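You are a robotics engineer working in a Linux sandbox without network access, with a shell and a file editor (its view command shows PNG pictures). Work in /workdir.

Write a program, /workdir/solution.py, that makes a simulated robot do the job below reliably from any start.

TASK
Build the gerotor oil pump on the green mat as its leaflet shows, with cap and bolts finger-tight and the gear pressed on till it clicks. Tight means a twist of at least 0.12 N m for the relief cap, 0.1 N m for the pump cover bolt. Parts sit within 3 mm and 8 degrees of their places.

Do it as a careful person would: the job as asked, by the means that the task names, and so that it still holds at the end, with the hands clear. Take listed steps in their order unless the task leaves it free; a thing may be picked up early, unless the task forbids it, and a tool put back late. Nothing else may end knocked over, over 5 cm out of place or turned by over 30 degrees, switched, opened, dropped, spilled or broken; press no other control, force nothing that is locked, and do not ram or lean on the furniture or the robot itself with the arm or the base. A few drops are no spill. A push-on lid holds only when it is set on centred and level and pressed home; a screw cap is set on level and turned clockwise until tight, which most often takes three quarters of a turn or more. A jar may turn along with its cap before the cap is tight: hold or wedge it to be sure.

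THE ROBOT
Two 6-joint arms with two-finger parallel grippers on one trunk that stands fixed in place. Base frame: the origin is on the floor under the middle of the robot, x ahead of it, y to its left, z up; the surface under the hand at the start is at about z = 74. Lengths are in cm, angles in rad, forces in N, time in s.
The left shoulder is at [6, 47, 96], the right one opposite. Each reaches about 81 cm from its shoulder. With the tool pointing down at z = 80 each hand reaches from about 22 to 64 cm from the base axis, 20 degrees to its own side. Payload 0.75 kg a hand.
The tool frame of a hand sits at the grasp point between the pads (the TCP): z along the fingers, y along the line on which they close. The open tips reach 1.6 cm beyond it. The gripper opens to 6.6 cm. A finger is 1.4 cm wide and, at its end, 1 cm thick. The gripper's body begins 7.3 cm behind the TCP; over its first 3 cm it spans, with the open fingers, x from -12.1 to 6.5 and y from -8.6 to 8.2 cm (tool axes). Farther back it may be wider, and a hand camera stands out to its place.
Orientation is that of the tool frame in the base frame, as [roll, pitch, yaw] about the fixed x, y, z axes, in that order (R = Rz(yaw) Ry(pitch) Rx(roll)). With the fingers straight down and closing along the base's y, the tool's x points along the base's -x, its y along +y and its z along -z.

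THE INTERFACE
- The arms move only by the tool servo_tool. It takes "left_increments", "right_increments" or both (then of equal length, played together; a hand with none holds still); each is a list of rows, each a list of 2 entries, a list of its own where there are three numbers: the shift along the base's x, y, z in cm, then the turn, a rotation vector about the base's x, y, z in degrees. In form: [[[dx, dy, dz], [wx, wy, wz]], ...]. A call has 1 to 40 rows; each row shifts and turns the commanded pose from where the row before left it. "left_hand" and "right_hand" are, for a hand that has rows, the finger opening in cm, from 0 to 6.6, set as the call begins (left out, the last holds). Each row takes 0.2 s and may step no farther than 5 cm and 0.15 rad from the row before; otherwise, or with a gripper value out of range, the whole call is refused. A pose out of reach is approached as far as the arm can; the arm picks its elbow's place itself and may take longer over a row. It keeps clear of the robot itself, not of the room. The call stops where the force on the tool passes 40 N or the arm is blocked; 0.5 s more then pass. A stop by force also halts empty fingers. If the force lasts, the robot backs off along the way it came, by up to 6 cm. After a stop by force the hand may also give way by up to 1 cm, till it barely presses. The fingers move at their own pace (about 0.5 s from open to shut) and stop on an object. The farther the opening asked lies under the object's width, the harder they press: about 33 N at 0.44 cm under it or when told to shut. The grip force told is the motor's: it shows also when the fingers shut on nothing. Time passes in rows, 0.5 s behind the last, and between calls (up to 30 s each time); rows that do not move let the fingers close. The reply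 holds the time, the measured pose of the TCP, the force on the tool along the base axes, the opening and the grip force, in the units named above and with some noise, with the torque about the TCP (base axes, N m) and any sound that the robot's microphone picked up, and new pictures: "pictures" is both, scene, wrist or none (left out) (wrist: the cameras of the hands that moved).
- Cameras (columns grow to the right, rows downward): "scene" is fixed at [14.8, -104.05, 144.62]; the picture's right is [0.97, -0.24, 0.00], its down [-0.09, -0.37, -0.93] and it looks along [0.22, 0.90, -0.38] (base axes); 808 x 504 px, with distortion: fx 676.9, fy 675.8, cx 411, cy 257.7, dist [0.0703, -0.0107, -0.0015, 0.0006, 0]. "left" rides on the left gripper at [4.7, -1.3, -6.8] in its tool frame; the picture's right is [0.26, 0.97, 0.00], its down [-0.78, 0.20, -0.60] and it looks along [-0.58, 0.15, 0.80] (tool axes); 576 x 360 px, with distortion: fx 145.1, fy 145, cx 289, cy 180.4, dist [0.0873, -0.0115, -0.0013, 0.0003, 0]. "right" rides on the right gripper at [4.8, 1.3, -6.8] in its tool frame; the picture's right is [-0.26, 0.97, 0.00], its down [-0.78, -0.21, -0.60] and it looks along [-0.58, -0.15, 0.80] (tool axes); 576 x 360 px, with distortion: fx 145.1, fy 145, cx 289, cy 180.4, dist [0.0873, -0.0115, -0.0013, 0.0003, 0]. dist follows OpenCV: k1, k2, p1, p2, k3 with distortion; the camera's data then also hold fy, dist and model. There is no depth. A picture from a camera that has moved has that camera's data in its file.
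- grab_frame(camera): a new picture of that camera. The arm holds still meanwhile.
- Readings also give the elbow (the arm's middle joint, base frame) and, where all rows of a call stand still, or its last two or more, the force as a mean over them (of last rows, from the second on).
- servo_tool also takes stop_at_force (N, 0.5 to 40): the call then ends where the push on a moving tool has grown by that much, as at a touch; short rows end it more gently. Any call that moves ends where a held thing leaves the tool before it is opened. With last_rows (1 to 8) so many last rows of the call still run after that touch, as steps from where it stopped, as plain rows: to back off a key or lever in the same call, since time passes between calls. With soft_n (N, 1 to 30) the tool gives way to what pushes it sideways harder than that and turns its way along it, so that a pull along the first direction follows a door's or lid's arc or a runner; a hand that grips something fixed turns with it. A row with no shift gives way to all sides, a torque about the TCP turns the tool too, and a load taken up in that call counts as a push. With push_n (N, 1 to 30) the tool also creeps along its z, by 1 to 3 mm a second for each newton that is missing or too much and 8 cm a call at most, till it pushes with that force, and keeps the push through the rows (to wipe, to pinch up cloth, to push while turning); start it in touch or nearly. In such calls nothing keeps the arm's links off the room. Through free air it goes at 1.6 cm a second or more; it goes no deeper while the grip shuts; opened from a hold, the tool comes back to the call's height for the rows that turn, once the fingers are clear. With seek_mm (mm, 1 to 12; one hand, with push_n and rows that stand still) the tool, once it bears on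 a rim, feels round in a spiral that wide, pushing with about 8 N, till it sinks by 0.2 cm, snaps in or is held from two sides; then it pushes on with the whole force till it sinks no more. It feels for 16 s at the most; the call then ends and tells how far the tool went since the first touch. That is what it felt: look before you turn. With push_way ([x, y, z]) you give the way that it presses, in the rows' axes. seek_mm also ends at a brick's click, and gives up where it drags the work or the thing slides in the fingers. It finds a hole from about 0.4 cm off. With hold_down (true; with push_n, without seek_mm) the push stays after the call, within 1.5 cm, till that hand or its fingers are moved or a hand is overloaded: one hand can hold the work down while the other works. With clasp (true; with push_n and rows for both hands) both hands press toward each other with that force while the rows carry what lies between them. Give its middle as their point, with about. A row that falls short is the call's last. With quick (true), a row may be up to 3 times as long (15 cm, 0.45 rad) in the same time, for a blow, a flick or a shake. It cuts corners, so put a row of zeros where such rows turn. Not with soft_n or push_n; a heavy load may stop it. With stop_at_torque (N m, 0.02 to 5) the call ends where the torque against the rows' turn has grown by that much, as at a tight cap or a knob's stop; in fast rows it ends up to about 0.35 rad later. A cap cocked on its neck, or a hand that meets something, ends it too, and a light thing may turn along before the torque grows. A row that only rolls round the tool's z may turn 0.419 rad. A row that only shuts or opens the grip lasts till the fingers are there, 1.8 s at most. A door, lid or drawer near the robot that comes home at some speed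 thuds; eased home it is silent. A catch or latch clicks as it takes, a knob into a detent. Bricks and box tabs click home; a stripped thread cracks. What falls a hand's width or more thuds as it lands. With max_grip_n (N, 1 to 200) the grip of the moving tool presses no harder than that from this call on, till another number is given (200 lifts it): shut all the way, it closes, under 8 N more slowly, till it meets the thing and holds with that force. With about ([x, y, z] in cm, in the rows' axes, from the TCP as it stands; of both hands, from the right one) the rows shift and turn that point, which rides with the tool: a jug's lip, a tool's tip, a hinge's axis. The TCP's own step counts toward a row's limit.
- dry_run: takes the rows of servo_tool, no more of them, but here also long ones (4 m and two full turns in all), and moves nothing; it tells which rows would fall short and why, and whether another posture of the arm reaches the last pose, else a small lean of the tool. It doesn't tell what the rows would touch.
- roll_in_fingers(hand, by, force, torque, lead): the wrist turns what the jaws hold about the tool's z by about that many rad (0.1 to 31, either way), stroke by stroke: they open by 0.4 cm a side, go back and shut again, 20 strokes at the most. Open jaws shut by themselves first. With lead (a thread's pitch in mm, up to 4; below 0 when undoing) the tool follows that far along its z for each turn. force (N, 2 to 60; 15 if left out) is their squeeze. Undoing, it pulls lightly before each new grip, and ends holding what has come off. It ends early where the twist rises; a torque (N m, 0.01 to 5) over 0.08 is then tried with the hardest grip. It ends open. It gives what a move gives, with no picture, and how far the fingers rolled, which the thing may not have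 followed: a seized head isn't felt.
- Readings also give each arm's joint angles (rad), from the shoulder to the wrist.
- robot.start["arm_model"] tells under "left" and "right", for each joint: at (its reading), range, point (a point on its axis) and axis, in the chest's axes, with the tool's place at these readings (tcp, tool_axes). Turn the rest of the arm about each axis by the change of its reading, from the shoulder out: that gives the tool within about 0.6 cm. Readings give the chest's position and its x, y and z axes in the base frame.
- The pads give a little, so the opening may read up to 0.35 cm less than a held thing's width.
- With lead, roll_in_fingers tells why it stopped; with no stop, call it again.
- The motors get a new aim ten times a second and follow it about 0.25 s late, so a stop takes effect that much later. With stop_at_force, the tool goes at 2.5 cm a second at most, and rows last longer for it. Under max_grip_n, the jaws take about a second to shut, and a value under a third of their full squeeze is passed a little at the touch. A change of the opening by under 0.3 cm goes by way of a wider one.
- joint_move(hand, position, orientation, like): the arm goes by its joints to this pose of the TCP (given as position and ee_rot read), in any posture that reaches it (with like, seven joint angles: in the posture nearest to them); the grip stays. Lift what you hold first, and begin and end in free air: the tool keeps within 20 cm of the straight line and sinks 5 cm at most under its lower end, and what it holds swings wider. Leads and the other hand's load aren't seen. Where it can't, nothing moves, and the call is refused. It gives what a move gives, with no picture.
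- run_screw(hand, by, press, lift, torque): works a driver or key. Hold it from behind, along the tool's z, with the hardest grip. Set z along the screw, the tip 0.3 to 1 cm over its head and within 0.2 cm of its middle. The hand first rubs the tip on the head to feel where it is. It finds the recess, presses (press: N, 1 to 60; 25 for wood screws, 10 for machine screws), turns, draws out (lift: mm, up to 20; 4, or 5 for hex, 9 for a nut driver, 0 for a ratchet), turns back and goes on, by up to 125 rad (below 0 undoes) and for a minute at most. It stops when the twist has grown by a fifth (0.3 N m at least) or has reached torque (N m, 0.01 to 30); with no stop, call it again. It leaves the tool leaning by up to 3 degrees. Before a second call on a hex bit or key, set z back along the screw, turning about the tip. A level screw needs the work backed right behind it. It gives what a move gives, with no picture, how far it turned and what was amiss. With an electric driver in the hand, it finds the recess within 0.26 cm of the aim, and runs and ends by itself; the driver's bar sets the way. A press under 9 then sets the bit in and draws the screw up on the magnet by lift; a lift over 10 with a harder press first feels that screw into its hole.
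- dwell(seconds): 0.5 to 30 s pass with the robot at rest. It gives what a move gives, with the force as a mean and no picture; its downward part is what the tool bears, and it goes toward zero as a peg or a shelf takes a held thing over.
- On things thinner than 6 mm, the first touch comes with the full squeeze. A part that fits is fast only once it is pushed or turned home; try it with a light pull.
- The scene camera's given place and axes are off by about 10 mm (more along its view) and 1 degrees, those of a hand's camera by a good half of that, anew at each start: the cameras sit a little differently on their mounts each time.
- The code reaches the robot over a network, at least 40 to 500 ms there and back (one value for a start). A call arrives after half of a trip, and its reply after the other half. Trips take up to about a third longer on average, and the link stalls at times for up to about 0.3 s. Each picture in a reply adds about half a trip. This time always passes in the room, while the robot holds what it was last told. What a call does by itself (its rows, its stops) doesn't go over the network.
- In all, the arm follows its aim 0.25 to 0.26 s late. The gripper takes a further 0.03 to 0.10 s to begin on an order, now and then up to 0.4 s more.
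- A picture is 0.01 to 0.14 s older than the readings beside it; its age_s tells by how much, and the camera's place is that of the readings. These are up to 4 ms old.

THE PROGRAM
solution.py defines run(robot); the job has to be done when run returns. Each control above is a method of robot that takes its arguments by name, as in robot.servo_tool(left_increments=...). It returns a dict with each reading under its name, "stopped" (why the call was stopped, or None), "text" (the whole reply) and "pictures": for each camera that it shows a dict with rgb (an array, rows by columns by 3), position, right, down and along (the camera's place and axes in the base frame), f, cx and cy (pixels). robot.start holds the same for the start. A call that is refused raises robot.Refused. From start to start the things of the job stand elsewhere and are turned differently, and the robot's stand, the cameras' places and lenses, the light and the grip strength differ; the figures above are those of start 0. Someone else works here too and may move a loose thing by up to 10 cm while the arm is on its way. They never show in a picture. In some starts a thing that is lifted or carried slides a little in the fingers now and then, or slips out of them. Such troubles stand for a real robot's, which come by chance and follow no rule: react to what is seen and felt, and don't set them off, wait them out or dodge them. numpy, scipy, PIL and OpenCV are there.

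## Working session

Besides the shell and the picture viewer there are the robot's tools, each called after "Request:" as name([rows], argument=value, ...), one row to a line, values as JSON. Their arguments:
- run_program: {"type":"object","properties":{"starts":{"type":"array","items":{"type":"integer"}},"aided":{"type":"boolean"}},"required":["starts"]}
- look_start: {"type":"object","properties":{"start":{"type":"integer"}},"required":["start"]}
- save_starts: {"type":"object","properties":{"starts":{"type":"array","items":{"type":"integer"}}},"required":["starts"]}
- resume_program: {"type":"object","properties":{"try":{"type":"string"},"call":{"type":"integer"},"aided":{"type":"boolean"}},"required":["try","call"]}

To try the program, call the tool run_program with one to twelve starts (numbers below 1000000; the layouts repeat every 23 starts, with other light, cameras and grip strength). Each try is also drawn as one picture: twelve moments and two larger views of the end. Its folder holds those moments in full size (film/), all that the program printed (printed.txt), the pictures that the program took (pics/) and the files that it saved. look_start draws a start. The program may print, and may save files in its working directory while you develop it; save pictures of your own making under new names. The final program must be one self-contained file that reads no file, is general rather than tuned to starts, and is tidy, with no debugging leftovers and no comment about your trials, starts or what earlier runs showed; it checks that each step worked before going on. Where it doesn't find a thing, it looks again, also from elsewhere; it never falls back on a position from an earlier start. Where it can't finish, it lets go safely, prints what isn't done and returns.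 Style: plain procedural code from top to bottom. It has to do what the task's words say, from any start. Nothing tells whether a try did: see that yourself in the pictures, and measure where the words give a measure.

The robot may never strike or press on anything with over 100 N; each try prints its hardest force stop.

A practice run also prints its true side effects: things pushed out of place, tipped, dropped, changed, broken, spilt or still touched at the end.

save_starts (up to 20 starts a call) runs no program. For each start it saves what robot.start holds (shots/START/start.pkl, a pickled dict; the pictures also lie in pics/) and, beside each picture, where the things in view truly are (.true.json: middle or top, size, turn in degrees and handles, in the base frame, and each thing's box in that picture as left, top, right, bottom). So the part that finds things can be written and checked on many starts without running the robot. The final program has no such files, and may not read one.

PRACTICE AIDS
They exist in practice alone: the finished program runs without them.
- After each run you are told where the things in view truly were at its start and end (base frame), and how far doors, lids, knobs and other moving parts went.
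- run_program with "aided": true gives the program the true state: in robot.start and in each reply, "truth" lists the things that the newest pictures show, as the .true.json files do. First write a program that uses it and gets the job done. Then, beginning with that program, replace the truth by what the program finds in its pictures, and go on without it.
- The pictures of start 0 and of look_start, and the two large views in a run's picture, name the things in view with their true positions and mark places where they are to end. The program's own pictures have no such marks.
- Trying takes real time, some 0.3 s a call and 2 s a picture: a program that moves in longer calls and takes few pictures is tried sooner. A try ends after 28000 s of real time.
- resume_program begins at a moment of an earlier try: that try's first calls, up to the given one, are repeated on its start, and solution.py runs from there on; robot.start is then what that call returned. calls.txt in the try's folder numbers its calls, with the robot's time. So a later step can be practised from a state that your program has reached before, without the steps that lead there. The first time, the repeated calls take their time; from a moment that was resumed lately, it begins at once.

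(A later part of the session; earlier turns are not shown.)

```bash
cd /workdir; cat src/s6_move.py
```

```text
# ---------------------------------------------------------------- moving an arm
# A joint follows its aim only outside a dead band. Its sag is the middle of that band, its slack the aim's place in it.

DOWN = np.diag([-1.0, 1.0, -1.0])
STIFFNESS = np.array([4300, 21000, 45000, 2000, 3700, 1900])
ROLL = np.eye(6)[5]
WIDE, WRIST, ARM = 6.6, 20.0, 60.6


def restate(hand, aim):
    """Commands an aim outright. Rows only tell changes, and the robot's own sum of them drifts."""
    arm, pose = world[hand], forward(world[hand]["chain"], aim)[0]
    arm["aim"], angles = aim, Rotation.from_matrix(pose[:3, :3]).as_euler("xyz")
    with suppress(world["robot"].Refused):
        take_readings(world["robot"].joint_move(hand=hand, position=pose[:3, 3].tolist(), orientation=angles.tolist(),
                                                like=list(arm["angles"])))


def rows_along(chain, path):
    """(row, joints) for steps along a path of joint angles, none longer than a row may be."""
    rows = []
    for start, end in zip(path, path[1:]):
        step = gap(forward(chain, start)[0], forward(chain, end)[0]).round(9)
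        if length(step[:3]) > 4.8 or length(step[3:]) > (0.145 if (end - start)[:5].any() else 0.4):
            rows += rows_along(chain, [start, (start + end) / 2, end])
        else:
            rows.append(([step[:3].tolist(), np.degrees(step[3:]).tolist()], end))
    return rows


def drive(hand, path, opening=None, **options):
    """Leads the joints' aim along a path, one row for each of its points."""
    arm = world[hand]
    rows = rows_along(arm["chain"], [arm["aim"], *path])
    if opening is not None:
        options[hand + "_hand"] = float(np.clip(opening, 0, WIDE))
    for first in range(0, len(rows), 40):
        increments, aims = zip(*rows[first:first + 40])
        reply = world["robot"].servo_tool(**{hand + "_increments": list(increments)}, **options)
        take_readings(reply)
        arm["aim"], world["heard"] = aims[-1], world["heard"] + str(reply.get("heard") or "")
        if reply["stopped"]:
            restate(hand, arm["joints"])
        for name in children_of(hand):
            if arm["opening"] < 0.5 or "left the tool" in (reply["stopped"] or ""):
                stand(name, upright(*where(name)[:2, 3], MAT, yaw_of(where(name))), (1.0, 0.2))
                raise RuntimeError(f"the {name} slipped out of the fingers")
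        if reply["stopped"]:
            break
    return reply


def pause(hand, rows=1, opening=None, **options):
    return drive(hand, [world[hand]["aim"]] * rows, opening, **options)


def slack_of(hand):
    return world[hand]["aim"] - world[hand]["joints"] - world[hand]["sag"]


def tool_pose(tips, facing, tilt=0.0):
    """The tool with its fingertips at a point, its camera looking along a heading and its fingers tilted that way."""
    return frame(tips, turn(UP * facing) @ turn((0, -tilt, 0)) @ DOWN) @ frame(-TIP)


def facing_of(tools):
    return np.arctan2(-tools[..., 0, 1], tools[..., 1, 1])


def from_shoulder(hand, point):
    """How far a point lies from the shoulder, level, and along which heading."""
    x, y = point[:2] - world[hand]["chain"]["points"][1, :2]
    return np.hypot(x, y), np.arctan2(y, x)


def postures(hand, tools):
    """For any number of tool poses: how far the wrist is from the shoulder, and the rough joint angles, elbow up."""
    across, ahead = tools[..., :3, 1], tools[..., :3, 2]
    wrist = tools[..., :3, 3] - WRIST * ahead - world[hand]["chain"]["points"][1]
    stretch = np.linalg.norm(wrist, axis=-1)
    bearing, rise = np.arctan2(wrist[..., 1], wrist[..., 0]), np.arcsin(wrist[..., 2] / stretch)
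    bend = np.arccos(np.minimum(stretch / ARM, 1))
    forearm = np.stack([np.cos(bend - rise) * np.cos(bearing), np.cos(bend - rise) * np.sin(bearing), np.sin(rise - bend)], -1)
    side = np.stack([-np.sin(bearing), np.cos(bearing), 0 * bearing], -1)
    hinge = np.cross(forearm, ahead)
    return stretch, np.stack([-bearing, np.pi / 2 - 0.2 - rise - bend, 2 * bend + 0.2,
                              np.arctan2(-(side * ahead).sum(-1), (side * hinge).sum(-1)),
                              np.arccos(np.clip((forearm * ahead).sum(-1), -1, 1)),
                              np.arctan2((np.cross(hinge, ahead) * across).sum(-1), (hinge * across).sum(-1))], -1)


def joints_for(hand, goal):
    """The readings at which the tool truly stands at the goal, or None if the arm can't get there."""
    arm = world[hand]
    goal = goal @ inverse(world["pose"][hand + " play"] @ world["pose"][hand])
    joints = solve_joints(arm["chain"], goal, postures(hand, goal)[1] + [0, -0.02, 0.04, 0, 0, 0])
    if joints is None:
        return None
    joints = joints - arm["error"]
    low, high = arm["chain"]["range"].T
    return joints if (joints > low + 0.08).all() and (joints < high - 0.01).all() else None


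def turn_joints(hand, change, pace=2.5, free=True, **options):
    """Turns the joints by so much, taking up their slack first. A move in free air shows where their bands end."""
    arm = world[hand]
    start, way = arm["joints"], np.sign(change) * (np.abs(change) > 1e-4)
    first = arm["aim"] + way * np.maximum(0, 0.9 * arm["band"] - way * slack_of(hand))
    poses = [forward(arm["chain"], first + change * share)[0] for share in np.linspace(0, 1, 7)]
    steps = np.array([gap(pose, after) for pose, after in zip(poses, poses[1:])])
    count = int(6 * max(np.linalg.norm(steps[:, :3], axis=1).max() / pace, np.linalg.norm(steps[:, 3:], axis=1).max() / 0.1)) + 1
    reply = drive(hand, [first + change * row / count for row in range(int(count < 4), count + 1)], **options)
    if reply["stopped"]:
        raise RuntimeError(f"the {hand} arm was stopped: {reply['stopped']}")
    if free:
        moved, slack, band = way * (arm["joints"] - start), slack_of(hand), arm["band"]
        trust = np.clip(moved / 0.05, 0.4, 1) * (moved > 0.004)
        surprise = slack - np.clip(slack + trust * (way * band - slack), -band, band)
        if np.abs(change).max() < 0.08:
            arm["band"] = np.clip(band + way * surprise / 2, 0.85 * BAND, 1.45 * BAND)
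        arm["sag"] = arm["sag"] + surprise - way * (arm["band"] - band)
    return reply


def move(hand, goal, **options):
    joints = joints_for(hand, goal)
    if joints is None:
        raise RuntimeError(f"the {hand} arm can't reach a pose")
    return turn_joints(hand, joints - world[hand]["joints"], **options)


def miss_of(hand, goal, point=TIP):
    """The shift that a point of the tool lacks, and the turn that the tool lacks, to a goal."""
    return gap(where(hand) @ frame(point), goal @ frame(point))


def rates_at(hand, point=TIP):
    """The shift of a point of the tool, and the tool's turn, for a step of each joint."""
    pose, rates = forward(world[hand]["chain"], world[hand]["joints"] + world[hand]["error"])
    rates[:3] += np.cross(rates[3:].T, pose[:3, :3] @ point).T
    return rates


def joint_steps(hand, step, allowed, point, sticky):
    """The joints' change for a step of a point of the tool. Sticky joints are left alone where the others can do."""
    step, rates = step / allowed, rates_at(hand, point) / allowed[:, None]
    change = np.linalg.solve(rates.T @ rates + np.eye(6), rates.T @ step)
    for joint in sticky:
        others = rates * (np.arange(6) != joint)
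        without = np.linalg.solve(others.T @ others + np.eye(6), others.T @ step)
        if length(others @ without - step) < 0.75:
            rates, change = others, without
    return change


def settle(hand, goal, point=TIP, tolerance=0.06, level=0.3, tries=5):
    """Creeps up on a goal in free air until a point of the tool is within the tolerance of its place sideways.
    The shoulder, which sticks the most, always comes from above."""
    allowed = np.array([tolerance, tolerance, level, 0.022, 0.022, tolerance / 6])
    for _ in range(tries):
        miss = miss_of(hand, goal, point)
        if max(length(miss[:2]) / tolerance, np.abs(miss / allowed).max()) < 1:
            return
        change = joint_steps(hand, miss, allowed, point, (1, 2, 5, 3, 0))
        if change[1] < -1e-4:
            turn_joints(hand, change + np.array([0, -0.025, 0, 0, 0.025, 0]))
            move(hand, goal, pace=0.6)
        else:
            turn_joints(hand, 0.85 * change)


def pressure(hand):
    """With how many newtons the hand presses down, by how far its aim lies beyond the dead bands."""
    rates, slack, band = rates_at(hand)[2], slack_of(hand), world[hand]["band"]
    return -rates @ (slack - np.clip(slack, -band, band)) / (rates ** 2 / STIFFNESS).sum()


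def pressing_aim(hand, force):
    """The aim at which the hand, where it stands, presses straight down with this force."""
    arm, rates = world[hand], rates_at(hand)[2]
    return arm["joints"] + arm["sag"] - force * rates / STIFFNESS - np.sign(force * rates) * arm["band"] * (np.abs(rates) > 12)


def press(hand, force):
    """Presses down with about this force. A reading far beyond it shows that the arm sags more than was thought."""
    for _ in range(2):
        reply = drive(hand, np.linspace(world[hand]["aim"], pressing_aim(hand, force), 3 + int(force / 4))[1:])
        surplus = reply[hand + "_force"][2] - force - 7
        if not force or surplus < 4:
            break
        world[hand]["sag"] = world[hand]["sag"] + surplus * rates_at(hand)[2] / STIFFNESS


def lower(hand, goal, point=TIP, force=4.0):
    """Goes down to a goal in short steps, or till it presses with this force. Tells how far it stays above the goal."""
    for _ in range(20):
        miss = miss_of(hand, goal, point)
        if miss[2] > -0.12 or pressure(hand) > force:
            break
        step = np.r_[0.8 * miss[:2], max(0.75 * miss[2], -0.5), 0.5 * miss[3:5], 0.7 * miss[5]]
        change = joint_steps(hand, step, np.array([0.04, 0.04, 0.08, 0.015, 0.015, 0.01]), point, (2, 5, 3, 0))
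        turn_joints(hand, change, pace=0.3, free=False)
    return -miss_of(hand, goal, point)[2]
```

```bash
cd /workdir; cat src/s9_job.py; cat dev/probe_tw.py
```

```text
# ---------------------------------------------------------------- handling a part

# The height on the body at which a part begins to enter, how far it is led in, and how far will do.
ENTRIES = {"outer rotor": (BODY_TOP, 0.55, 0.3), "inner rotor": (BODY_TOP, 1.4, 1.05), "plunger": (NECK_TOP, 0.6, 0.33),
           "spring": (NECK_TOP, 1.1, 0.7), "cap": (NECK_TOP + 0.5, 0.85, 0.66), "bolt": (BODY_TOP + PLATE + 1.5, 0.8, 0.48),
           "cover": (POCKET_FLOOR + SHAFT_TOP, 4.15, 3.75), "gear": (POCKET_FLOOR + SHAFT_TOP, 1.9, 1.2)}


def expect(hand, name, shift):
    """Measures a thing that may have moved a little since it was last seen. Gives all the things that are seen."""
    doubt(name, [shift, shift, 0, 0, 0, shift / 6], LEVEL)
    seen = look(hand)
    if name not in seen:
        raise RuntimeError(f"the {name} is not where it was")
    return seen


def withdraw(hand, heights=(0.8, 4), pace=0.8):
    start = where(hand)
    for height in heights:
        move(hand, raised(hand, start, height), pace=pace)


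def descend(hand, name, goal, hover):
    """Lowers the open fingers round a part. They come down anew if the arm has sunk or strayed from the goal."""
    for _ in range(3):
        settle(hand, raised(hand, goal, hover), tolerance=0.1)
        if lower(hand, goal) > 0.35:
            raise RuntimeError(f"the fingers met something on their way to the {name}")
        press(hand, 0)
        miss = miss_of(hand, goal)
        if abs(miss[2]) < 0.23 and length(miss[:2]) < 0.25:
            break


def check_hold(view, name):
    """Measures a held part anew, as it may have slid, swung or spun between the fingertips. Tells whether it is seen.
    On a small part a swing or a shift along the line of sight can't be made out, so it is taken only to slide."""
    tool, large = where(view["hand"]), paint_of(name) == GREY
    turns, droop = name in ("body", "cover", "inner rotor", "cap"), 0.03 if name in ("body", "cover") else 0.006
    tips = carry(inverse(world["pose"][name]), TIP)
    shifts = (0.02, 0.02, 0.12) if large else (0.008, 0.008, 0.07)
    doubt(name, [*shifts, droop, droop, 0.04 if turns else 0.01], LEVEL, tips)
    if match(view, name)["score"] > 0.52 and measure(view, name):
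        return True
    if large:
        doubt(name, [0.15, 0.02, 0.2, 2 * droop, 0.06, 0.01], tool, tips)
    slides = np.arange(0, 3.6 if name == "inner rotor" else 1.1, 0.5 if large else 0.25)
    slips = np.array([(slide, swing, spin) for slide in slides for swing in (0, -0.22, 0.22)[:1 + 2 * large]
                      for spin in (0, -0.13, 0.13, -0.26, 0.26)[:1 + 4 * turns]])
    pose, down = frame(-TIP) @ world["pose"][name], -tool[2, :3]
    steps = [inverse(pose) @ frame(slide * down, turn(spin * down) @ turn((0, swing, 0))) @ pose for slide, swing, spin in slips]
    return measure_among(view, name, steps, (slips != 0) @ (0.03 if large else 0.1, 0.08, 0.02))


def pick(hand, name, grip):
    def goal(height):
        return raised(hand, where(name) @ grip, height)
    tall = top_of(name)[2] - carry(goal(0), TIP)[2]
    world["astray"].add(name)
    world["failed"].append(goal(0))
    call_on(hand)
    travel(hand, goal(tall + 2.5), opening_for(name))
    expect(hand, name, 0.15)
    move(hand, goal(min(tall, 1.3) + 0.6), pace=1)
    expect(hand, name, 0.03)
    descend(hand, name, goal(0), min(tall, 1.3) + 0.6)
    look(hand)
    pause(hand, 3, 0)
    width = HOLDS[kind_of(name)][1]
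    if not 0.85 * width - 0.35 < world[hand]["opening"] < width + 0.45:
        raise RuntimeError(f"the fingers did not get the {name}")
    drag = min(drags_for(hand, name, where(hand)), free_run(hand, name))
    attach(name, hand)
    pose = world["pose"][name]
    displace(name, inverse(pose) @ frame((0, -carry(pose @ grip, TIP)[1], 0)) @ pose)
    doubt(name, [0.04, 0.04, 0.02, 0.005, 0.005, 0.05], where(hand))
    look(hand)
    if drag > 0.3:
        move(hand, frame(drag * inward(hand, name)) @ where(hand), pace=0.7, free=False)
    world[hand]["sag"] = world[hand]["sag"] + 14 * MASSES.get(name, 0) * rates_at(hand, pose[:3, 3])[2] / STIFFNESS
    withdraw(hand, (0.6, 1.8, 3.2) if name in RACK_HOLES else (1.2, 3.5))
    world["failed"].pop()
    check_hold(picture_by(hand), name)


def let_go(hand, name, parent, pose):
    """Opens the fingers and draws back. The part is taken to come to rest at a pose on the parent."""
    press(hand, 0)
    if parent is None:
        stand(name, pose, (0.3, 0.1), 0.002 + 0.05 * lying(pose))
    else:
        set_node(name, parent, pose, [0.04, 0.04, 0.15, 0.01, 0.01, 0.06])
    pause(hand, 3, world[hand]["opening"] + 1.3)
    withdraw(hand)


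def put(hand, name, place):
    def goal(height):
        return raised(hand, place @ inverse(world["pose"][name]), height)
    travel(hand, goal(2))
    view = picture_by(hand)
    check_hold(view, name)
    measure_all(view)
    if lower(hand, goal(-0.3)) > 0.9:
        raise RuntimeError(f"the {name} met something as it was set down")
    let_go(hand, name, None, frame((*where(name)[:2, 3], place[2, 3]), place))
    if name in look(hand) and can_stand(name):
        world["astray"].discard(name)


def set_down(hand, name):
    """Puts a held part on the best free place that the hand can reach with the grip that it has."""
    places, costs = free_places(name)
    index = best_place(hand, name, inverse(world["pose"][name]), places, costs)[1]
    if index is None:
        raise RuntimeError(f"there is no room to set the {name} down")
    put(hand, name, places[index])


def shift(name, plan):
    _, hand, grip, place = plan
    pick(hand, name, grip)
    put(hand, name, place)


def clear_away(names, keep_clear):
    """Moves one of these parts, the one moved the least so far, clear of the given points. Tells whether any could be."""
    for name in sorted(names, key=world["cleared"].count):
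        inspect(name)
        plan = best_shift(name, keep_clear)
        if plan[1]:
            world["cleared"].append(name)
            shift(name, plan)
            return True
    return False


def make_room(name, keep_clear=np.zeros((0, 3))):
    """Moves a neighbour away from a part that can't be brought any nearer."""
    lane = lane_of(min(HANDS, key=lambda hand: from_shoulder(hand, where(name)[:3, 3])[0]), name, 10)
    if not clear_away(loose_near(lane, 8, name), np.vstack([widened(lane[::4], 3), keep_clear])):
        raise RuntimeError(f"there is no way to get at the {name}")


def place_body():
    """Sees to it that the body stands on the mat where the main hand can work on it from straight above."""
    choose_arm()
    bother = 1.5
    for _ in range(9):
        inspect("body")
        _, site, in_the_way = best_site(world["main"], bother)
        stays, present = length(gap(site, where("body"))) < 0.01, place_costs("body", where("body")[None])
        lane = points_on(["body"]) if stays else lane_of(world["main"], "body")
        if clear_away(in_the_way + loose_near(lane, 1.3, "body"), np.vstack([widened(pump_at(site), 1.5), lane])):
            continue
        plan = None if stays else best_shift("body")
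        helps = plan and plan[1] and place_costs("body", plan[3][None]) < max(2, present - 0.4)
        site = plan[3] if helps else where("body") if present < 12 else site
        if clear_away(hemmed_in(site), np.vstack([widened(pump_at(site), 1.5), lane])):
            continue
        if helps:
            shift("body", plan)
            bother += 1
        elif present < 12:
            return
        else:
            make_room("body", widened(pump_at(site), 1.5))
    world["balked"].append(world["main"])
    raise RuntimeError("the body could not be brought within reach")


def fetch(name):
    """Gets a part into the main hand, by way of a nearer place on the mat where that makes it easier to fit."""
    hand = world["main"]
    for _ in range(6):
        if world["parent"][name] is None:
            inspect(name)
        grips = grips_of(name, where(name))
        cost, index = best_grip(hand, name, grips, fitting_costs(name, grips))
        plan = best_shift(name) if cost > 2.5 else (np.inf, None, None, None)
        if index is not None and cost < plan[0] + 0.5:
            return pick(hand, name, grips[index])
        if plan[1] and (length(gap(plan[3], where(name))) > 1.5 or lying(where(name))):
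            shift(name, plan)
        else:
            make_room(name)
    raise RuntimeError(f"the {name} could not be brought within reach")


def choose_seat(hand, name):
    """The way to turn the held part on the body that suits the arm and leaves the body in the camera's sight."""
    seats, (entry, depth, _) = seats_of(name), ENTRIES[kind_of(name)]
    tools = where("body") @ frame(UP * (entry - depth + 0.3 - SEATS[name][2])) @ seats @ inverse(world["pose"][name])
    outward = where("body")[:3, :3] @ (*SEATS[name][:2], 0) / 5
    boxes = np.delete(gripper_boxes(opening_for(name)), [0, 4], axis=0)
    index = best_of(hand, tools, 0.3 + 0.3 * tools[:, :3, 0] @ outward, boxes, obstacles())[1]
    if index is None:
        raise RuntimeError(f"the {name} is held in a way in which it can't be fitted")
    return seats[index]


def insert(name):
    """Leads the held part into its seat, and tries again, a little to the side, where it bears on a rim."""
    hand, (entry, depth, enough) = world["main"], ENTRIES[kind_of(name)]
    chosen, offset, height = choose_seat(hand, name), np.zeros(3), entry

    def seat():
        return min(seats_of(name), key=lambda pose: length(gap(pose, chosen)))

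    def goal(level):
        place = seat()
        if kind_of(name) == "bolt":
            holes = carry(world["pose"]["cover"], [(-EAR, 0, PLATE), (EAR, 0, PLATE)])
            place[:2, 3] += 0.7 * (holes[np.argmax(holes @ place[:3, 3])] - place[:3, 3])[:2]
        return where("body") @ frame(offset + UP * (level - place[2, 3])) @ place @ inverse(world["pose"][name])

    def foot():
        return carry(world["pose"][name], UP * shape_of(name)["bounds"][0, 2])
    travel(hand, raised(hand, goal(entry), 2))
    view = picture_by(hand)
    held = check_hold(view, name)
    doubt("body", [0.25, 0.25, 0, 0, 0, 0.04])
    if "body" not in measure_all(view):
        travel(hand, raised(hand, goal(entry) @ frame((-4, 0, 0)), 2))
        expect(hand, "body", 0.05)
        travel(hand, raised(hand, goal(entry), 2))
    move(hand, goal(entry + 0.5), pace=0.8)
    for attempt in range(5):
        for _ in range(3):
            settle(hand, goal(height + 0.4), foot())
            held |= name in expect(hand, "body", 0.02)
            if length(miss_of(hand, goal(height), foot())[:2]) < 0.07:
                break
        if not held:
            break
        height = entry - depth + lower(hand, goal(entry - depth), foot())
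        if entry - height > enough:
            return seat()
        move(hand, goal(height + 0.6), pace=0.5)
        held = check_hold(picture_by(hand), name)
        doubt("body", [0.1, 0.1, 0, 0, 0, 0.02])
        if name == "inner rotor":
            doubt("outer rotor", [0, 0, 0, 0, 0, 0.05])
        offset = 0.08 * np.sqrt(attempt) * heading(2.4 * attempt)
    if not held:
        withdraw(hand)
        set_down(hand, name)
    raise RuntimeError(f"the {name} did not go in" if held else f"the {name} was not seen to sit well in the fingers")
from drv import *
def go(robot):
    start_world(robot); survey()
    h='right' if world['mat'][0][1,3]<-5 else 'left'
    p=np.array([45,-24,MAT] if h=='right' else [52,11,MAT]); call_on(h)
    for turn_ in (0,1.2):
        g=tool_pose(p,from_shoulder(h,p)[1]+turn_)
        travel(h,frame(UP*2)@g,0); lower(h,frame(-UP)@g); restate(h,world[h]['aim'])
        print('true z',where(h)[:3,2].round(3),'read z',world[h]['read'][:3,2].round(3),'err',np.degrees(world[h]['error']).round(1))
        def rd(t):
            r=pause(h,5); T=np.array(r[h+'_ft_torque'])
            print(t,'F',r[h+'_force'],'T',T,'tw %.0f true-axis %.0f'%(100*twist_of(h,r),-100*T@where(h)[:3,2]),'lag',(1000*(world[h]['joints']-world[h]['aim'])).round().astype(int))
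        for f in (0,7,14,20,0):
            press(h,f); rd(f)
        press(h,14)
        for a in (-.1,-.1,.1):
            roll(h,a,.02); rd(a)
        press(h,0); withdraw(h)
```

```bash
cd /workdir; for d in runs/029*; do echo $d; cat $d/printed.txt | cut -c1-170; done; cat dev/st_tw.py; cat dev/tracer.py
```

```text
runs/029_start625
  pic 0 call 0 right cap:0.72/23/0 cap:0.73/24/0 cap:0.75/30/0 cap:0.69/23/0 cap:0.69/25/0 cap:0.75/30/0 cap:0.75/31/0 plunger:0.83/33/0 plunger:0.83/33/0 plunger:0.83/33
  pic 1 call 0 right outer rotor:0.68/208/3 outer rotor:0.68/201/2 outer rotor:0.69/209/1 outer rotor:0.68/218/0 gear:0.65/63/0 gear:0.63/64/0 gear:0.65/63/0 gear:0.65/64
  pic 2 call 0 right gear:0.76/205/1 cover:0.80/277/2 cap:0.74/39/0 body:0.91/239/1 gear:0.76/205/1 cover:0.80/275/2 cap:0.73/39/0
  pic 3 call 0 left bolt 2:0.82/29/0 plunger:0.76/29/0 spring:0.85/27/0 outer rotor:0.39/46/1 rack:0.75/298/0 inner rotor:0.71/59/0 cover:0.75/52/1 bolt 1:0.78/28/0 bolt 
  pic 4 call 0 left cover:0.79/96/1 rack:0.37/24/1 inner rotor:0.47/4/0 rack:0.35/24/1 body:0.82/427/1 outer rotor:0.84/194/12 cover:0.79/96/1 inner rotor:0.50/4/0
  pic 5 call 0 left cover:0.80/211/3 cap:0.76/76/4 body:0.79/40/0 cover:0.80/211/3 cap:0.76/76/4 body:0.80/40/0
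true z [ 0.  0. -1.] read z [-0.03  0.05 -1.  ] err [-2.   0.9 -1.5  4.5  0.2  2.2]
0 F [0.4, -0.2, -1.1] T [-0.01  0.22 -0.01] tw -2 true-axis -1 lag [ 1 22  6  2  1  0]
7 F [-1.0, -2.2, 14.2] T [-0.02 -0.06  0.  ] tw 0 true-axis 0 lag [  1 -12  -6   1  -1   3]
14 F [-1.6, -1.7, 22.6] T [-0.06 -0.06  0.02] tw 2 true-axis 2 lag [  1 -29  -6   1  -3   2]
20 F [5.3, 2.3, 29.0] T [-0.39  0.28  0.12] tw 9 true-axis 12 lag [  1 -41 -11   1   0   2]
0 F [2.4, 0.9, -1.9] T [-0.05 -0.03  0.05] tw 5 true-axis 5 lag [ 0 20  9  0  0  1]
-0.1 F [4.5, 0.6, 22.3] T [-0.16  0.27  0.19] tw 17 true-axis 19 lag [  0 -27  -9  10  -1   3]
-0.1 F [-0.7, -1.4, 21.4] T [ 0.01 -0.06  0.1 ] tw 10 true-axis 10 lag [  2 -27 -10   9   0   5]
0.1 F [6.0, 2.6, 26.3] T [-0.39  0.38  0.04] tw 1 true-axis 4 lag [  1 -27  -9   7  -3 -16]
true z [ 0.  0. -1.] read z [-0.03  0.05 -1.  ] err [-2.   0.9 -1.5  4.5  0.2  2.2]
0 F [0.5, 0.8, 0.9] T [-0.16  0.32 -0.01] tw -3 true-axis -1 lag [ 1 23  7  3  4 -5]
7 F [-1.6, -0.2, 16.3] T [-0.31  0.12  0.06] tw 4 true-axis 6 lag [  2 -13  -5   2   1  -2]
14 F [-1.1, -1.6, 23.1] T [-0.29  0.03  0.09] tw 8 true-axis 9 lag [  1 -29  -8   4   5  -4]
20 F [-3.4, -3.1, 28.0] T [-0.16 -0.3   0.07] tw 8 true-axis 7 lag [  1 -42 -12   4   5  -4]
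0 F [3.5, 0.0, 4.6] T [-0.23  0.46 -0.03] tw -6 true-axis -3 lag [ 1 23  8  0  6 -1]
-0.1 F [3.7, -0.2, 25.9] T [-0.45  0.35  0.26] tw 23 true-axis 26 lag [  1 -29 -10   8   5  10]
-0.1 F [7.0, 2.0, 24.2] T [-0.45  0.38  0.29] tw 26 true-axis 29 lag [  2 -28 -10   9   3  14]
0.1 F [-3.3, -2.3, 25.0] T [-0.28 -0.03 -0.05] tw -6 true-axis -5 lag [  4 -29  -9   1   3 -11]
runs/029_start652
  pic 0 call 0 right gear:0.60/107/0 rack:0.71/343/2 rack:0.76/420/2 rack:0.71/338/2 rack:0.76/415/2 rack:0.76/420/2 rack:0.77/420/0 plunger:0.75/13/0 plunger:0.75/13/0 p
  pic 1 call 0 right body:0.73/311/0 body:0.54/317/0 body:0.29/291/0 body:0.53/307/0 body:0.40/274/0 body:0.73/311/0 body:0.73/317/0 gear:0.71/85/0 plunger:0.71/13/1 oute
  pic 2 call 0 right body:0.74/198/1 body:0.74/197/1
  pic 3 call 0 left cap:0.32/48/0 cap:0.83/34/0 cap:0.83/34/0 gear:0.78/110/0 rack:0.80/324/1 inner rotor:0.69/77/1 outer rotor:0.82/127/0 bolt 1:0.67/18/0 body:0.78/38/1
  pic 4 call 0 left outer rotor:0.91/146/1 cap:0.83/30/0 plunger:0.70/42/0 body:0.88/343/2 cover:0.86/131/0 gear:0.75/131/1 outer rotor:0.91/146/1 cap:0.83/30/0 plunger:0
  pic 5 call 0 left cover:0.88/209/0 body:0.86/165/1 cover:0.88/209/0 body:0.86/165/1
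true z [ 0.   -0.01 -1.  ] read z [-0.07 -0.14 -0.99] err [ 2.7  0.8 -1.1 -9.2  0.8  4.1]
0 F [-10.4, 8.3, 0.0] T [-0.1  -0.3   0.04] tw -1 true-axis 4 lag [ 0 21 13 -1 -4 -2]
7 F [14.0, -9.3, 14.0] T [ 0.35  0.18 -0.12] tw -7 true-axis -12 lag [  1 -10  -5  -3  -2   3]
14 F [9.9, -7.5, 22.1] T [ 0.6   0.11 -0.18] tw -12 true-axis -18 lag [ -1 -37   0   2 -10  -2]
20 F [14.5, -10.2, 29.4] T [ 0.77  0.1  -0.17] tw -10 true-axis -17 lag [  0 -52  -7   0  -8   0]
0 F [-12.1, 9.2, 1.0] T [-0.12 -0.22  0.02] tw -2 true-axis 2 lag [-1 19 19  1 -8 -1]
-0.1 F [9.6, -6.0, 20.8] T [ 0.47  0.15 -0.03] tw 3 true-axis -3 lag [  1 -29 -12   0   0  13]
-0.1 F [-4.7, 2.9, 19.4] T [ 0.31 -0.32  0.  ] tw -2 true-axis -0 lag [  1 -30 -11   3   1   8]
0.1 F [-10.5, 6.6, 19.5] T [ 0.14 -0.36 -0.06] tw -10 true-axis -6 lag [  1 -36   2   0 -10 -11]
true z [ 0.01  0.   -1.  ] read z [-0.07 -0.13 -0.99] err [ 2.7  0.8 -1.1 -9.2  0.8  4.1]
0 F [1.6, -0.2, -0.9] T [-0.06  0.05  0.01] tw 1 true-axis 1 lag [-1 26  3  2  6 -3]
7 F [11.2, -8.3, 11.5] T [ 0.41  0.18 -0.14] tw -8 true-axis -14 lag [  1 -12  13   0 -10  -3]
14 F [-13.6, 8.5, 19.4] T [ 0.16 -0.32 -0.09] tw -12 true-axis -9 lag [  0 -39   6   0  -6  -4]
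20 F [-16.1, 12.3, 27.2] T [ 0.19 -0.32 -0.08] tw -11 true-axis -8 lag [  0 -47 -16   2   8  -5]
0 F [-7.5, 5.7, -1.1] T [-0.11 -0.04  0.04] tw 3 true-axis 4 lag [ 2 25 14  0 -1  0]
-0.1 F [-13.2, 8.8, 19.6] T [-0.02 -0.16  0.07] tw 5 true-axis 7 lag [  1 -24 -16   3  10  12]
-0.1 F [-2.0, 2.1, 18.8] T [ 0.29 -0.06  0.02] tw 3 true-axis 2 lag [  2 -27 -11   2   2   7]
0.1 F [11.0, -6.8, 20.1] T [ 0.51  0.14 -0.25] tw -19 true-axis -25 lag [  2 -24 -16   2   8 -13]
import re,glob,sys,numpy as np
for f in sorted(sum([glob.glob(f'/workdir/runs/{r}*/out.txt') for r in sys.argv[1:]],[])):
    name=None; base=[]; cur=None; stop=False
    for l in open(f):
        if l.startswith('# screw_in'): name=l[11:].split('@')[0].strip(); base=[]
        m=re.search(r'(stroke|creep).* tw (\S+) lag (\S+) w (\S+)',l)
        if m and m[1]=='stroke': base.append((float(m[2]),float(m[3]),stop)); stop=False
        if 'STOP' in l: stop=True
        if l.startswith('# tighten'): cur=[]
        if m and m[1]=='creep': cur.append([float(x) for x in m.groups()[1:]])
        if l.startswith('   tight'):
            c=np.array(cur); b=base[-1]
            print(f[15:27].replace('_start','_').split('/')[0],name[:6].ljust(6),l.split()[1][0],'base %4.0f'%(100*np.median([x[0] for x in base[:-1]] or [0])),'stop' if b[2] else 'end ','%3.0f/%2.0f'%(100*b[0],b[1]),'|',' '.join('%.0f/%.0f'%(100*a,g-b[1]) for a,g,w in c[:11]),'dw %.2f'%(c[-1,2]-c[0,2]))
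"""wraps the main steps of sol with logging"""
from drv import *
import drv, functools
def short(a):
    if isinstance(a,str): return a
    if isinstance(a,np.ndarray) and a.shape==(4,4): return f'{a[:3,3].round(1)}t{np.degrees(min(tilt_of(a),lean_of(a))):.0f}'
    if isinstance(a,float): return f'{a:.2f}'
    return ''
def wrapf(name,after=None,before=True):
    f=getattr(sol,name)
    def g(*a,**k):
        flush()
        if before: print(f"# {name}",*[short(x) for x in a],f"@{D['calls']}")
        r=f(*a,**k); flush()
        if after: after(r,*a)
        return r
    setattr(sol,name,g)
def st(h,t=''):
    r=D['last']; print('  ',t,'tip',carry(where(h),TIP),'Fz',r[h+'_force'][2],'p %.1f'%pressure(h),'tw %.3f lag %.0f'%(twist_of(h,r),-1000*slack_of(h)[5]),'w',r[h+'_gripper_width'])
def inhand(n): P=world['pose'][n]; print('   in hand',n,P[:3,3],'axis',P[:3,2],'w',world[world['parent'][n]]['opening']); tr(n)
def install():
    wrapf('survey',lambda r:[tr(n) for n in ('body','cover','inner rotor')]); wrapf('choose_arm',lambda r:print('   main',world['main']))
    wrapf('fit'); wrapf('inspect',lambda r,n:tr(n)); wrapf('pick',lambda r,h,n,g:inhand(n)); wrapf('put',lambda r,h,n,p:tr(n)); wrapf('insert',lambda r,n:tr(n,'body'))
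    wrapf('check_hold',lambda r,v,n:(r or print('   not seen in hand',n),inhand(n)),False); wrapf('lower',lambda r,h,g,*a:print('   lowered %.2f'%r,'miss',miss_of(h,g,*a[:1])[:2],'p %.1f'%pressure(h)),False)
    wrapf('check_home',lambda r,n,*a:(print('   seated',r,world['pose'][n][:3,3],'lean %.0f yaw %.0f'%(np.degrees(lean_of(world['pose'][n])),np.degrees(yaw_of(world['pose'][n])))),tr(n,'body')))
    wrapf('screw_in',lambda r,n:tr(n,'body')); wrapf('press_on',lambda r,n:tr(n,'body')); wrapf('back_off'); wrapf('set_down'); wrapf('note_miss'); wrapf('regain',lambda r,n:(print('   regained',n,world['parent'][n],where(n)[:3,3]),tr(n,'body'))); wrapf('true_up',lambda r,n:tr(n,'body'))
    wrapf('take_hold',lambda r,h,n:(st(h,'hold %s z %.2f'%(r,world['pose'][n][2,3])),tr(n,'body')),False); wrapf('tighten',lambda r,h:print('   tight',r))
    wrapf('roll',lambda r,h,a,p=1,*x:st(h,'stroke' if p>.05 else 'creep %.0f'%(1000*world[h]['joints'][5])) if p<.2 else None,False)
    wrapf('spot',lambda r,v,n,*a:print('   spot',n,*['%.2f%s'%(m,short(p)) for i,(m,p) in enumerate(r) if not any(rests_alike(n,p,q,.8) for _,q in r[:i])]) if r or 'mat' in world else None,False)
    _p=print
    def trouble(*a):
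        flush(); _p(*a,f"@{D['calls']}")
        if 'slipped' in str(a[-1]): _p('    lost at',carry(where(world['working']),TIP),'body',where('body')[:2,3],'t',D['last']['time'])
        if a[0]=='Trouble:': _p('    at',' < '.join(f.name for f in traceback.extract_tb(sys.exc_info()[2])[::-1] if f.name not in('g','persist')))
    sol.print=trouble
def go(robot):
    begin(robot); install()
    try: sol.run(Spy(robot))
    except Exception: traceback.print_exc(file=sys.stdout)
    finally: end()
```

```bash
cd /workdir; python3 dev/st_tw.py 025 026 | grep -v " F " | cut -c1-150; echo; python3 dev/st_tw.py 025 026 | grep " F " | cut -c1-130 | awk 'NR%3==0' | head -30;  python3 dev/st_tw.py 025 026 | grep -c " F "
```

```text
25_557 cap    T base    5 stop  -1/-8 | 21/11 24/18 24/20 27/18 26/20 30/22 dw 0.04
25_557 bolt 1 T base    3 stop  -1/-9 | 17/19 19/21 22/20 28/19 28/21 28/23 32/20 dw 0.00
25_557 bolt 2 T base    6 stop   2/16 | 12/2 22/9 20/12 22/16 28/15 26/17 28/19 34/22 dw 0.00
25_576 cap    T base    7 end   16/86 | 19/-7 19/-4 24/1 20/-4 24/2 15/-3 28/6 20/-4 27/8 23/2 20/5 dw 0.02
25_576 bolt 1 T base    5 stop  -1/ 8 | 20/21 23/16 31/23 34/27 dw 0.01
25_576 bolt 2 T base    3 stop  -6/14 | 16/10 25/14 28/22 29/14 28/20 dw 0.00
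25_600 cap    T base   10 stop   2/ 4 | 19/13 18/16 26/16 24/18 26/15 26/21 26/17 28/18 22/19 26/19 27/17 dw -0.05
25_600 bolt 1 T base    7 end   17/ 6 | 13/1 18/1 12/3 20/6 26/8 24/8 24/9 24/7 30/9 30/13 dw 0.01
25_600 bolt 2 T base   10 stop   7/ 7 | 15/4 18/12 27/15 25/14 30/11 28/19 dw 0.00
25_625 cap    T base   16 stop  -5/ 5 | 26/17 26/9 28/11 26/9 30/12 dw -0.06
25_625 bolt 1 T base    3 stop   1/21 | 20/13 25/13 28/13 32/15 26/15 dw 0.03
25_625 bolt 2 T base    9 stop   2/ 6 | 16/9 22/17 26/9 25/15 27/14 30/11 dw 0.05
26_552 cap    T base   10 stop   2/ 6 | 17/14 22/12 19/12 25/17 23/16 27/18 23/18 28/14 23/14 39/27 dw 0.04
26_552 bolt 1 T base    6 stop   2/ 6 | 19/9 19/13 23/12 18/13 28/16 32/21 30/15 dw 0.00
26_552 bolt 2 T base    3 stop   4/ 7 | 11/6 12/9 16/8 14/10 21/11 21/13 30/22 31/23 26/17 dw 0.01
26_652 cap    T base   -5 stop  -8/-2 | 12/23 36/36 25/28 34/32 25/26 dw 0.00
26_676 cap    T base   13 stop  -2/18 | 21/8 17/10 12/7 14/2 17/1 29/17 32/13 29/11 22/17 dw 0.00
26_676 bolt 1 T base    9 stop   0/ 7 | 24/11 23/11 24/11 35/5 33/9 dw 0.01
26_676 bolt 2 T base   12 stop  16/ 1 | 22/10 28/14 28/13 26/13 33/16 dw 0.00
26_701 cap    T base   15 stop   9/ 9 | 29/18 37/21 40/22 51/37 dw 0.01
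26_701 bolt 1 T base   10 end   22/ 8 | 24/-6 28/0 28/-4 35/8 dw 0.00
26_701 bolt 2 T base   14 stop   4/-4 | 30/14 35/18 39/16 38/19 dw 0.00
26_727 cap    T base    0 end   14/20 | 11/0 18/7 19/5 14/1 12/1 13/1 14/-3 21/5 30/9 15/1 19/0 dw 0.20
26_727 bolt 1 T base   -3 stop   0/-8 | 19/19 14/18 19/17 25/23 26/27 26/27 26/23 26/25 25/25 26/26 25/24 dw 0.14
26_727 bolt 2 T base   -2 stop   1/ 6 | 19/19 20/18 26/21 27/19 29/23 26/19 dw -0.03
26_751 cap    T base    4 stop   3/10 | 28/23 38/23 37/28 52/36 dw 0.00
26_751 bolt 1 T base    6 stop   1/ 2 | 17/13 26/21 30/18 36/30 42/28 dw 0.01
26_751 bolt 2 T base    9 stop   3/20 | 8/3 9/4 13/5 15/11 13/10 26/13 14/13 22/14 17/12 28/9 23/14 dw 0.01
26_776 cap    T base   -1 stop  -5/-2 | 14/7 22/13 20/6 17/13 37/20 38/19 dw 0.02
26_776 cap    T base   -2 stop  -4/ 6 | 20/10 26/15 18/17 39/21 33/19 dw 0.04
26_776 bolt 1 T base    3 stop   1/ 1 | 18/14 26/27 24/28 28/25 27/21 29/28 dw 0.00
26_776 bolt 2 T base    2 stop  -2/ 1 | 21/14 22/16 24/20 28/23 27/21 26/26 28/28 dw -0.01
26_849 cap    T base    1 stop  -1/ 2 | 24/26 33/24 48/32 49/36 dw 0.01
26_849 bolt 1 T base    1 stop  -2/11 | 17/10 18/10 18/11 26/14 26/18 29/17 30/18 dw 0.01
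26_849 bolt 2 T base   -3 stop  -0/-6 | 29/26 32/27 34/31 32/33 dw 0.00
26_873 cap    T base    4 stop  -4/ 7 | 15/11 20/14 20/14 18/17 19/16 19/13 19/18 25/20 23/12 25/16 42/31 dw -0.01
26_873 bolt 1 T base    5 stop   0/-0 | 7/8 13/11 15/14 11/13 13/15 17/11 18/18 32/27 21/19 19/22 28/18 dw 0.13
26_873 bolt 2 T base    3 stop  -1/ 7 | 18/17 26/18 27/21 30/24 35/22 dw 0.01

25_600 cap    F base    8 end   12/11 | 10/1 9/-1 7/1 9/-2 8/-2 9/0 9/0 9/-2 dw 0.00
25_600 bolt 2 F base   10 end   14/ 6 | 9/-3 8/-6 4/-3 5/-5 9/-3 9/-3 5/-6 4/-9 dw 0.00
25_625 cap    F base   17 end   20/16 | 10/-6 12/-9 14/-1 13/-3 12/-5 10/-5 12/-10 12/-7 dw 0.00
25_625 bolt 2 F base    9 end   13/13 | 20/1 19/0 20/-3 17/-4 19/0 20/-2 18/-3 19/-1 19/-5 16/-1 21/3 dw 0.00
26_652 bolt 1 F base   -8 stop  -6/ 7 | 10/17 15/21 12/28 22/26 20/26 24/25 22/26 23/26 20/26 24/32 19/27 dw 0.17
26_676 cap    F base   13 end   13/-0 | 19/8 7/-1 12/3 19/2 5/-5 16/8 17/5 13/-1 dw 0.00
26_676 cap    F base   13 end   16/23 | 13/-6 14/-7 21/-4 18/-6 18/-8 12/-8 18/-9 16/-7 17/-9 11/-9 14/-12 dw 0.00
26_676 bolt 2 F base   11 end   14/ 7 | 7/-6 12/-2 7/-2 9/-6 14/-8 13/-6 13/-4 14/-4 dw 0.00
26_701 cap    F base    0 end   16/12 | 17/5 9/1 19/1 13/-3 14/-1 14/-3 15/2 18/5 14/-7 19/4 8/-1 dw 0.00
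26_701 bolt 1 F base    4 end   13/ 2 | 12/-4 12/-7 16/-4 17/1 12/1 4/-1 15/0 15/8 dw 0.00
26_701 bolt 2 F base    9 end   15/11 | 11/-6 16/-7 15/-8 14/-2 17/-4 10/-3 14/-2 12/-3 dw 0.00
26_701 bolt 2 F base   14 end   17/ 4 | 11/0 11/-1 12/2 11/-1 14/0 14/2 10/0 16/-1 dw 0.00
26_751 bolt 2 F base    9 end   12/ 4 | 6/-4 7/-9 6/-2 5/-11 4/-2 8/-6 14/2 12/1 dw 0.00
39
```

```bash
cd /workdir; cat dev/o.sh; W=190 dev/o.sh 025_576 "screw_in cap" "." | head -60
```

```text
#!/bin/bash
# usage: o.sh RUN_START from-pattern keep-regex
awk "/$2/{f=1} f" /workdir/runs/${1%%_*}_start${1##*_}/out.txt | grep -v "TEXT.*stops so far" | grep -E "$3" | sed 's/ | est-true/ |/; s/foot //; s/truth //; s/  */ /g; s/\[ /[/g; s/ \]/]/g' | cut -c1-${W:-170}
# screw_in cap @479
 pic 100 call 483 right body:0.72/561/0 gear:0.71/230/0 inner rotor:0.72/125/0 outer rotor:0.72/188/0 cap:0.71/77/0 rack:0.74/74/0 cover:0.51/16/0
 pic 101 call 485 right body:0.70/607/0 gear:0.67/216/0 inner rotor:0.70/135/0 outer rotor:0.76/192/0 cap:0.71/101/0 rack:0.69/73/0
 lowered -0.00 miss [0.13 0.09] p 0.2
 hold True z 3.74 tip [45.93 -23.24 78.78] Fz 0.2 p 0.0 tw 0.006 lag -4 w 2.13
 cap [46.0, -23.1, 78.8] yaw 10.0 tilt 0 [77.8, 79.7] | [-0.14 -0. -0.09] yaw 179.1 lean 0.1 
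 body [50.1, -20.7, 76.0] yaw 120.0 tilt 0 [74.0, 78.1] | [0.01 -0.05 0.07] yaw -0.9 lean 0.1 
 stroke tip [45.84 -23.09 78.6] Fz 17.9 p 10.3 tw 0.102 lag 8 w 2.13
 pic 102 call 500 right body:0.68/658/1 body:0.67/653/3 body:0.68/658/1 body:0.68/658/0 gear:0.66/226/1 inner rotor:0.63/150/0 outer rotor:0.74/193/0 cap:0.74/129/0 rack:0.69/74/0
 hold True z 3.66 tip [45.98 -23.28 78.73] Fz 0.1 p 0.0 tw -0.021 lag -0 w 2.13
 cap [45.9, -23.1, 78.7] yaw 129.0 tilt 0 [77.8, 79.7] | [-0.14 -0.12 -0.06] yaw 119.5 lean 0.1 
 body [50.1, -20.8, 76.1] yaw 119.0 tilt 0 [74.0, 78.2] | [-0.09 -0.08 -0.03] yaw -0.2 lean 0.1 
 stroke tip [45.8 -22.93 78.52] Fz 15.6 p 9.8 tw 0.039 lag 5 w 2.13
 pic 103 call 510 right body:0.68/653/0 body:0.67/643/3 body:0.68/653/0 body:0.68/654/0 gear:0.67/216/0 inner rotor:0.63/148/0 outer rotor:0.77/191/0 cap:0.74/129/0 rack:0.71/78/0
 hold True z 3.58 tip [45.87 -23.26 78.49] Fz -0.6 p 0.0 tw -0.016 lag -2 w 2.13
 cap [45.9, -23.1, 78.6] yaw -111.0 tilt 0 [77.6, 79.5] | [-0.15 -0.07 -0.05] yaw -1.6 lean 0.1 
 body [50.1, -20.8, 76.1] yaw 119.0 tilt 0 [74.0, 78.1] | [-0.08 -0.06 -0.03] yaw -0.5 lean 0.1 
 stroke tip [45.69 -23.08 78.33] Fz 14.4 p 10.5 tw 0.074 lag 7 w 2.12
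 pic 104 call 521 right body:0.66/641/3 body:0.37/635/13 body:0.66/641/3 body:0.67/637/0 gear:0.64/211/0 inner rotor:0.66/149/0 outer rotor:0.75/191/0 cap:0.73/127/0 rack:0.69/75/0
 TEXT 522 right hand out of reach, approached as far as the arm can: row 11 (row 11: joint 6 at its end (1 is at the shoulder); short by 0.2 cm and 0.052 rad)
 hold True z 3.49 tip [45.35 -23.86 78.81] Fz 0.3 p 0.2 tw 0.026 lag 9 w 2.13
 cap [45.4, -23.2, 78.6] yaw -52.0 tilt 1 [77.6, 79.6] | [0.17 0.01 -0.13] yaw -61.0 lean 0.1 
 body [49.5, -20.8, 76.1] yaw 121.0 tilt 1 [74.0, 78.3] | [0.23 0.12 -0.03] yaw 0.3 lean 0.1 
 stroke tip [45.51 -23.18 78.32] Fz 6.5 p 7.5 tw 0.071 lag 36 w 2.12
 TEXT 533 right hand out of reach, approached as far as the arm can: row 1 (row 1: joint 6 at its end (1 is at the shoulder); short by 0.2 cm and 0.087 rad)
 pic 105 call 534 right body:0.57/557/12 body:0.25/562/11 body:0.57/557/12 body:0.60/565/0 inner rotor:0.36/102/0 gear:0.78/224/9 outer rotor:0.76/145/0 cap:0.58/99/1 bolt 2:0.70/63/2 rack:0
 hold True z 3.35 tip [44.9 -24.37 77.88] Fz -0.1 p 0.0 tw 0.005 lag -21 w 2.14
 cap [44.9, -23.5, 78.4] yaw 67.0 tilt 0 [77.4, 79.3] | [0.1 -0.12 -0.08] yaw 121.7 lean 0.0 
 body [49.0, -21.1, 76.1] yaw 121.0 tilt 0 [74.0, 78.1] | [0.15 0.05 -0.03] yaw 0.8 lean 0.1 
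 stroke tip [45.34 -23.6 77.74] Fz 12.5 p 10.4 tw 0.071 lag 59 w 2.13
 pic 106 call 544 right body:0.20/611/6 body:0.19/595/6 body:0.20/611/6
 pic 107 call 545 right body:0.29/492/19 body:0.20/579/2 body:0.55/596/5 body:0.55/604/0 inner rotor:0.34/121/0 outer rotor:0.59/154/1 gear:0.76/153/3 cap:0.55/116/4 rack:0.77/157/1 bolt 2:0
 TEXT 546 right hand out of reach, approached as far as the arm can: row 3 (row 3: joint 6 at its end (1 is at the shoulder); short by 0.2 cm and 0.087 rad)
 hold True z 3.21 tip [44.96 -24.11 78.23] Fz 1.7 p 0.0 tw 0.051 lag 4 w 2.12
 cap [44.9, -23.9, 78.3] yaw -112.0 tilt 0 [77.3, 79.2] | [-0.17 -0.21 -0.12] yaw -60.9 lean 0.0 
 body [49.4, -22.4, 76.1] yaw 108.0 tilt 0 [74.0, 78.1] | [-0.05 -0.19 -0.03] yaw 0.2 lean 0.1 
 stroke tip [44.59 -23.75 78.06] Fz 14.7 p 11.1 tw 0.156 lag 86 w 2.13
# tighten right @554
 creep -1905 tip [44.58 -23.75 78.01] Fz 13.7 p 13.7 tw 0.191 lag 79 w 2.19
 creep -1932 tip [44.59 -23.74 78.] Fz 13.7 p 13.7 tw 0.189 lag 82 w 2.19
 creep -1958 tip [44.6 -23.73 78.] Fz 14.8 p 13.6 tw 0.238 lag 87 w 2.2
 creep -1993 tip [44.61 -23.75 77.98] Fz 19.2 p 13.5 tw 0.205 lag 82 w 2.2
 creep -2017 tip [44.62 -23.75 77.98] Fz 17.7 p 13.5 tw 0.239 lag 88 w 2.2
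 creep -2052 tip [44.63 -23.75 77.98] Fz 18.1 p 13.5 tw 0.152 lag 83 w 2.2
 creep -2072 tip [44.63 -23.75 77.97] Fz 16.9 p 13.4 tw 0.279 lag 92 w 2.2
 creep -2112 tip [44.62 -23.75 77.98] Fz 11.9 p 13.5 tw 0.198 lag 82 w 2.2
 creep -2131 tip [44.64 -23.75 77.96] Fz 17.6 p 13.3 tw 0.271 lag 94 w 2.2
 creep -2166 tip [44.64 -23.75 77.96] Fz 14.3 p 13.3 tw 0.230 lag 88 w 2.2
 creep -2194 tip [44.65 -23.76 77.94] Fz 15.6 p 13.1 tw 0.204 lag 91 w 2.2
 creep -2224 tip [44.66 -23.76 77.93] Fz 18.0 p 13.1 tw 0.252 lag 91 w 2.21
 creep -2254 tip [44.66 -23.76 77.92] Fz 15.9 p 13.0 tw 0.296 lag 91 w 2.21
 creep -2283 tip [44.67 -23.77 77.92] Fz 15.5 p 13.0 tw 0.293 lag 91 w 2.21
 creep -2312 tip [44.68 -23.77 77.91] Fz 17.5 p 12.9 tw 0.293 lag 93 w 2.21
 tight True
 pic 108 call 575 right body:0.22/421/2 body:0.21/430/1 body:0.74/486/2 body:0.73/484/0 inner rotor:0.66/94/0 outer rotor:0.75/197/0 cap:0.67/61/1 rack:0.80/114/2 gear:0.84/31/0 bolt 2:0.70/
# check_home cap @575
 pic 109 call 576 right body:0.74/484/0 cap:0.72/61/1 cap:0.69/69/4 cap:0.44/78/1 cap:0.70/59/4 cap:0.72/61/1
 seated True [0. 5.83 3.15] lean 0 yaw 147
 cap [44.5, -23.9, 78.2] yaw -16.0 tilt 0 [77.2, 79.1] | [-0.06 -0.11 -0.07] yaw -119.4 lean 0.1 
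 body [49.1, -22.5, 76.0] yaw 108.0 tilt 0 [74.0, 78.1] | [-0.03 -0.04 0.07] yaw -0.4 lean 0.1 
```

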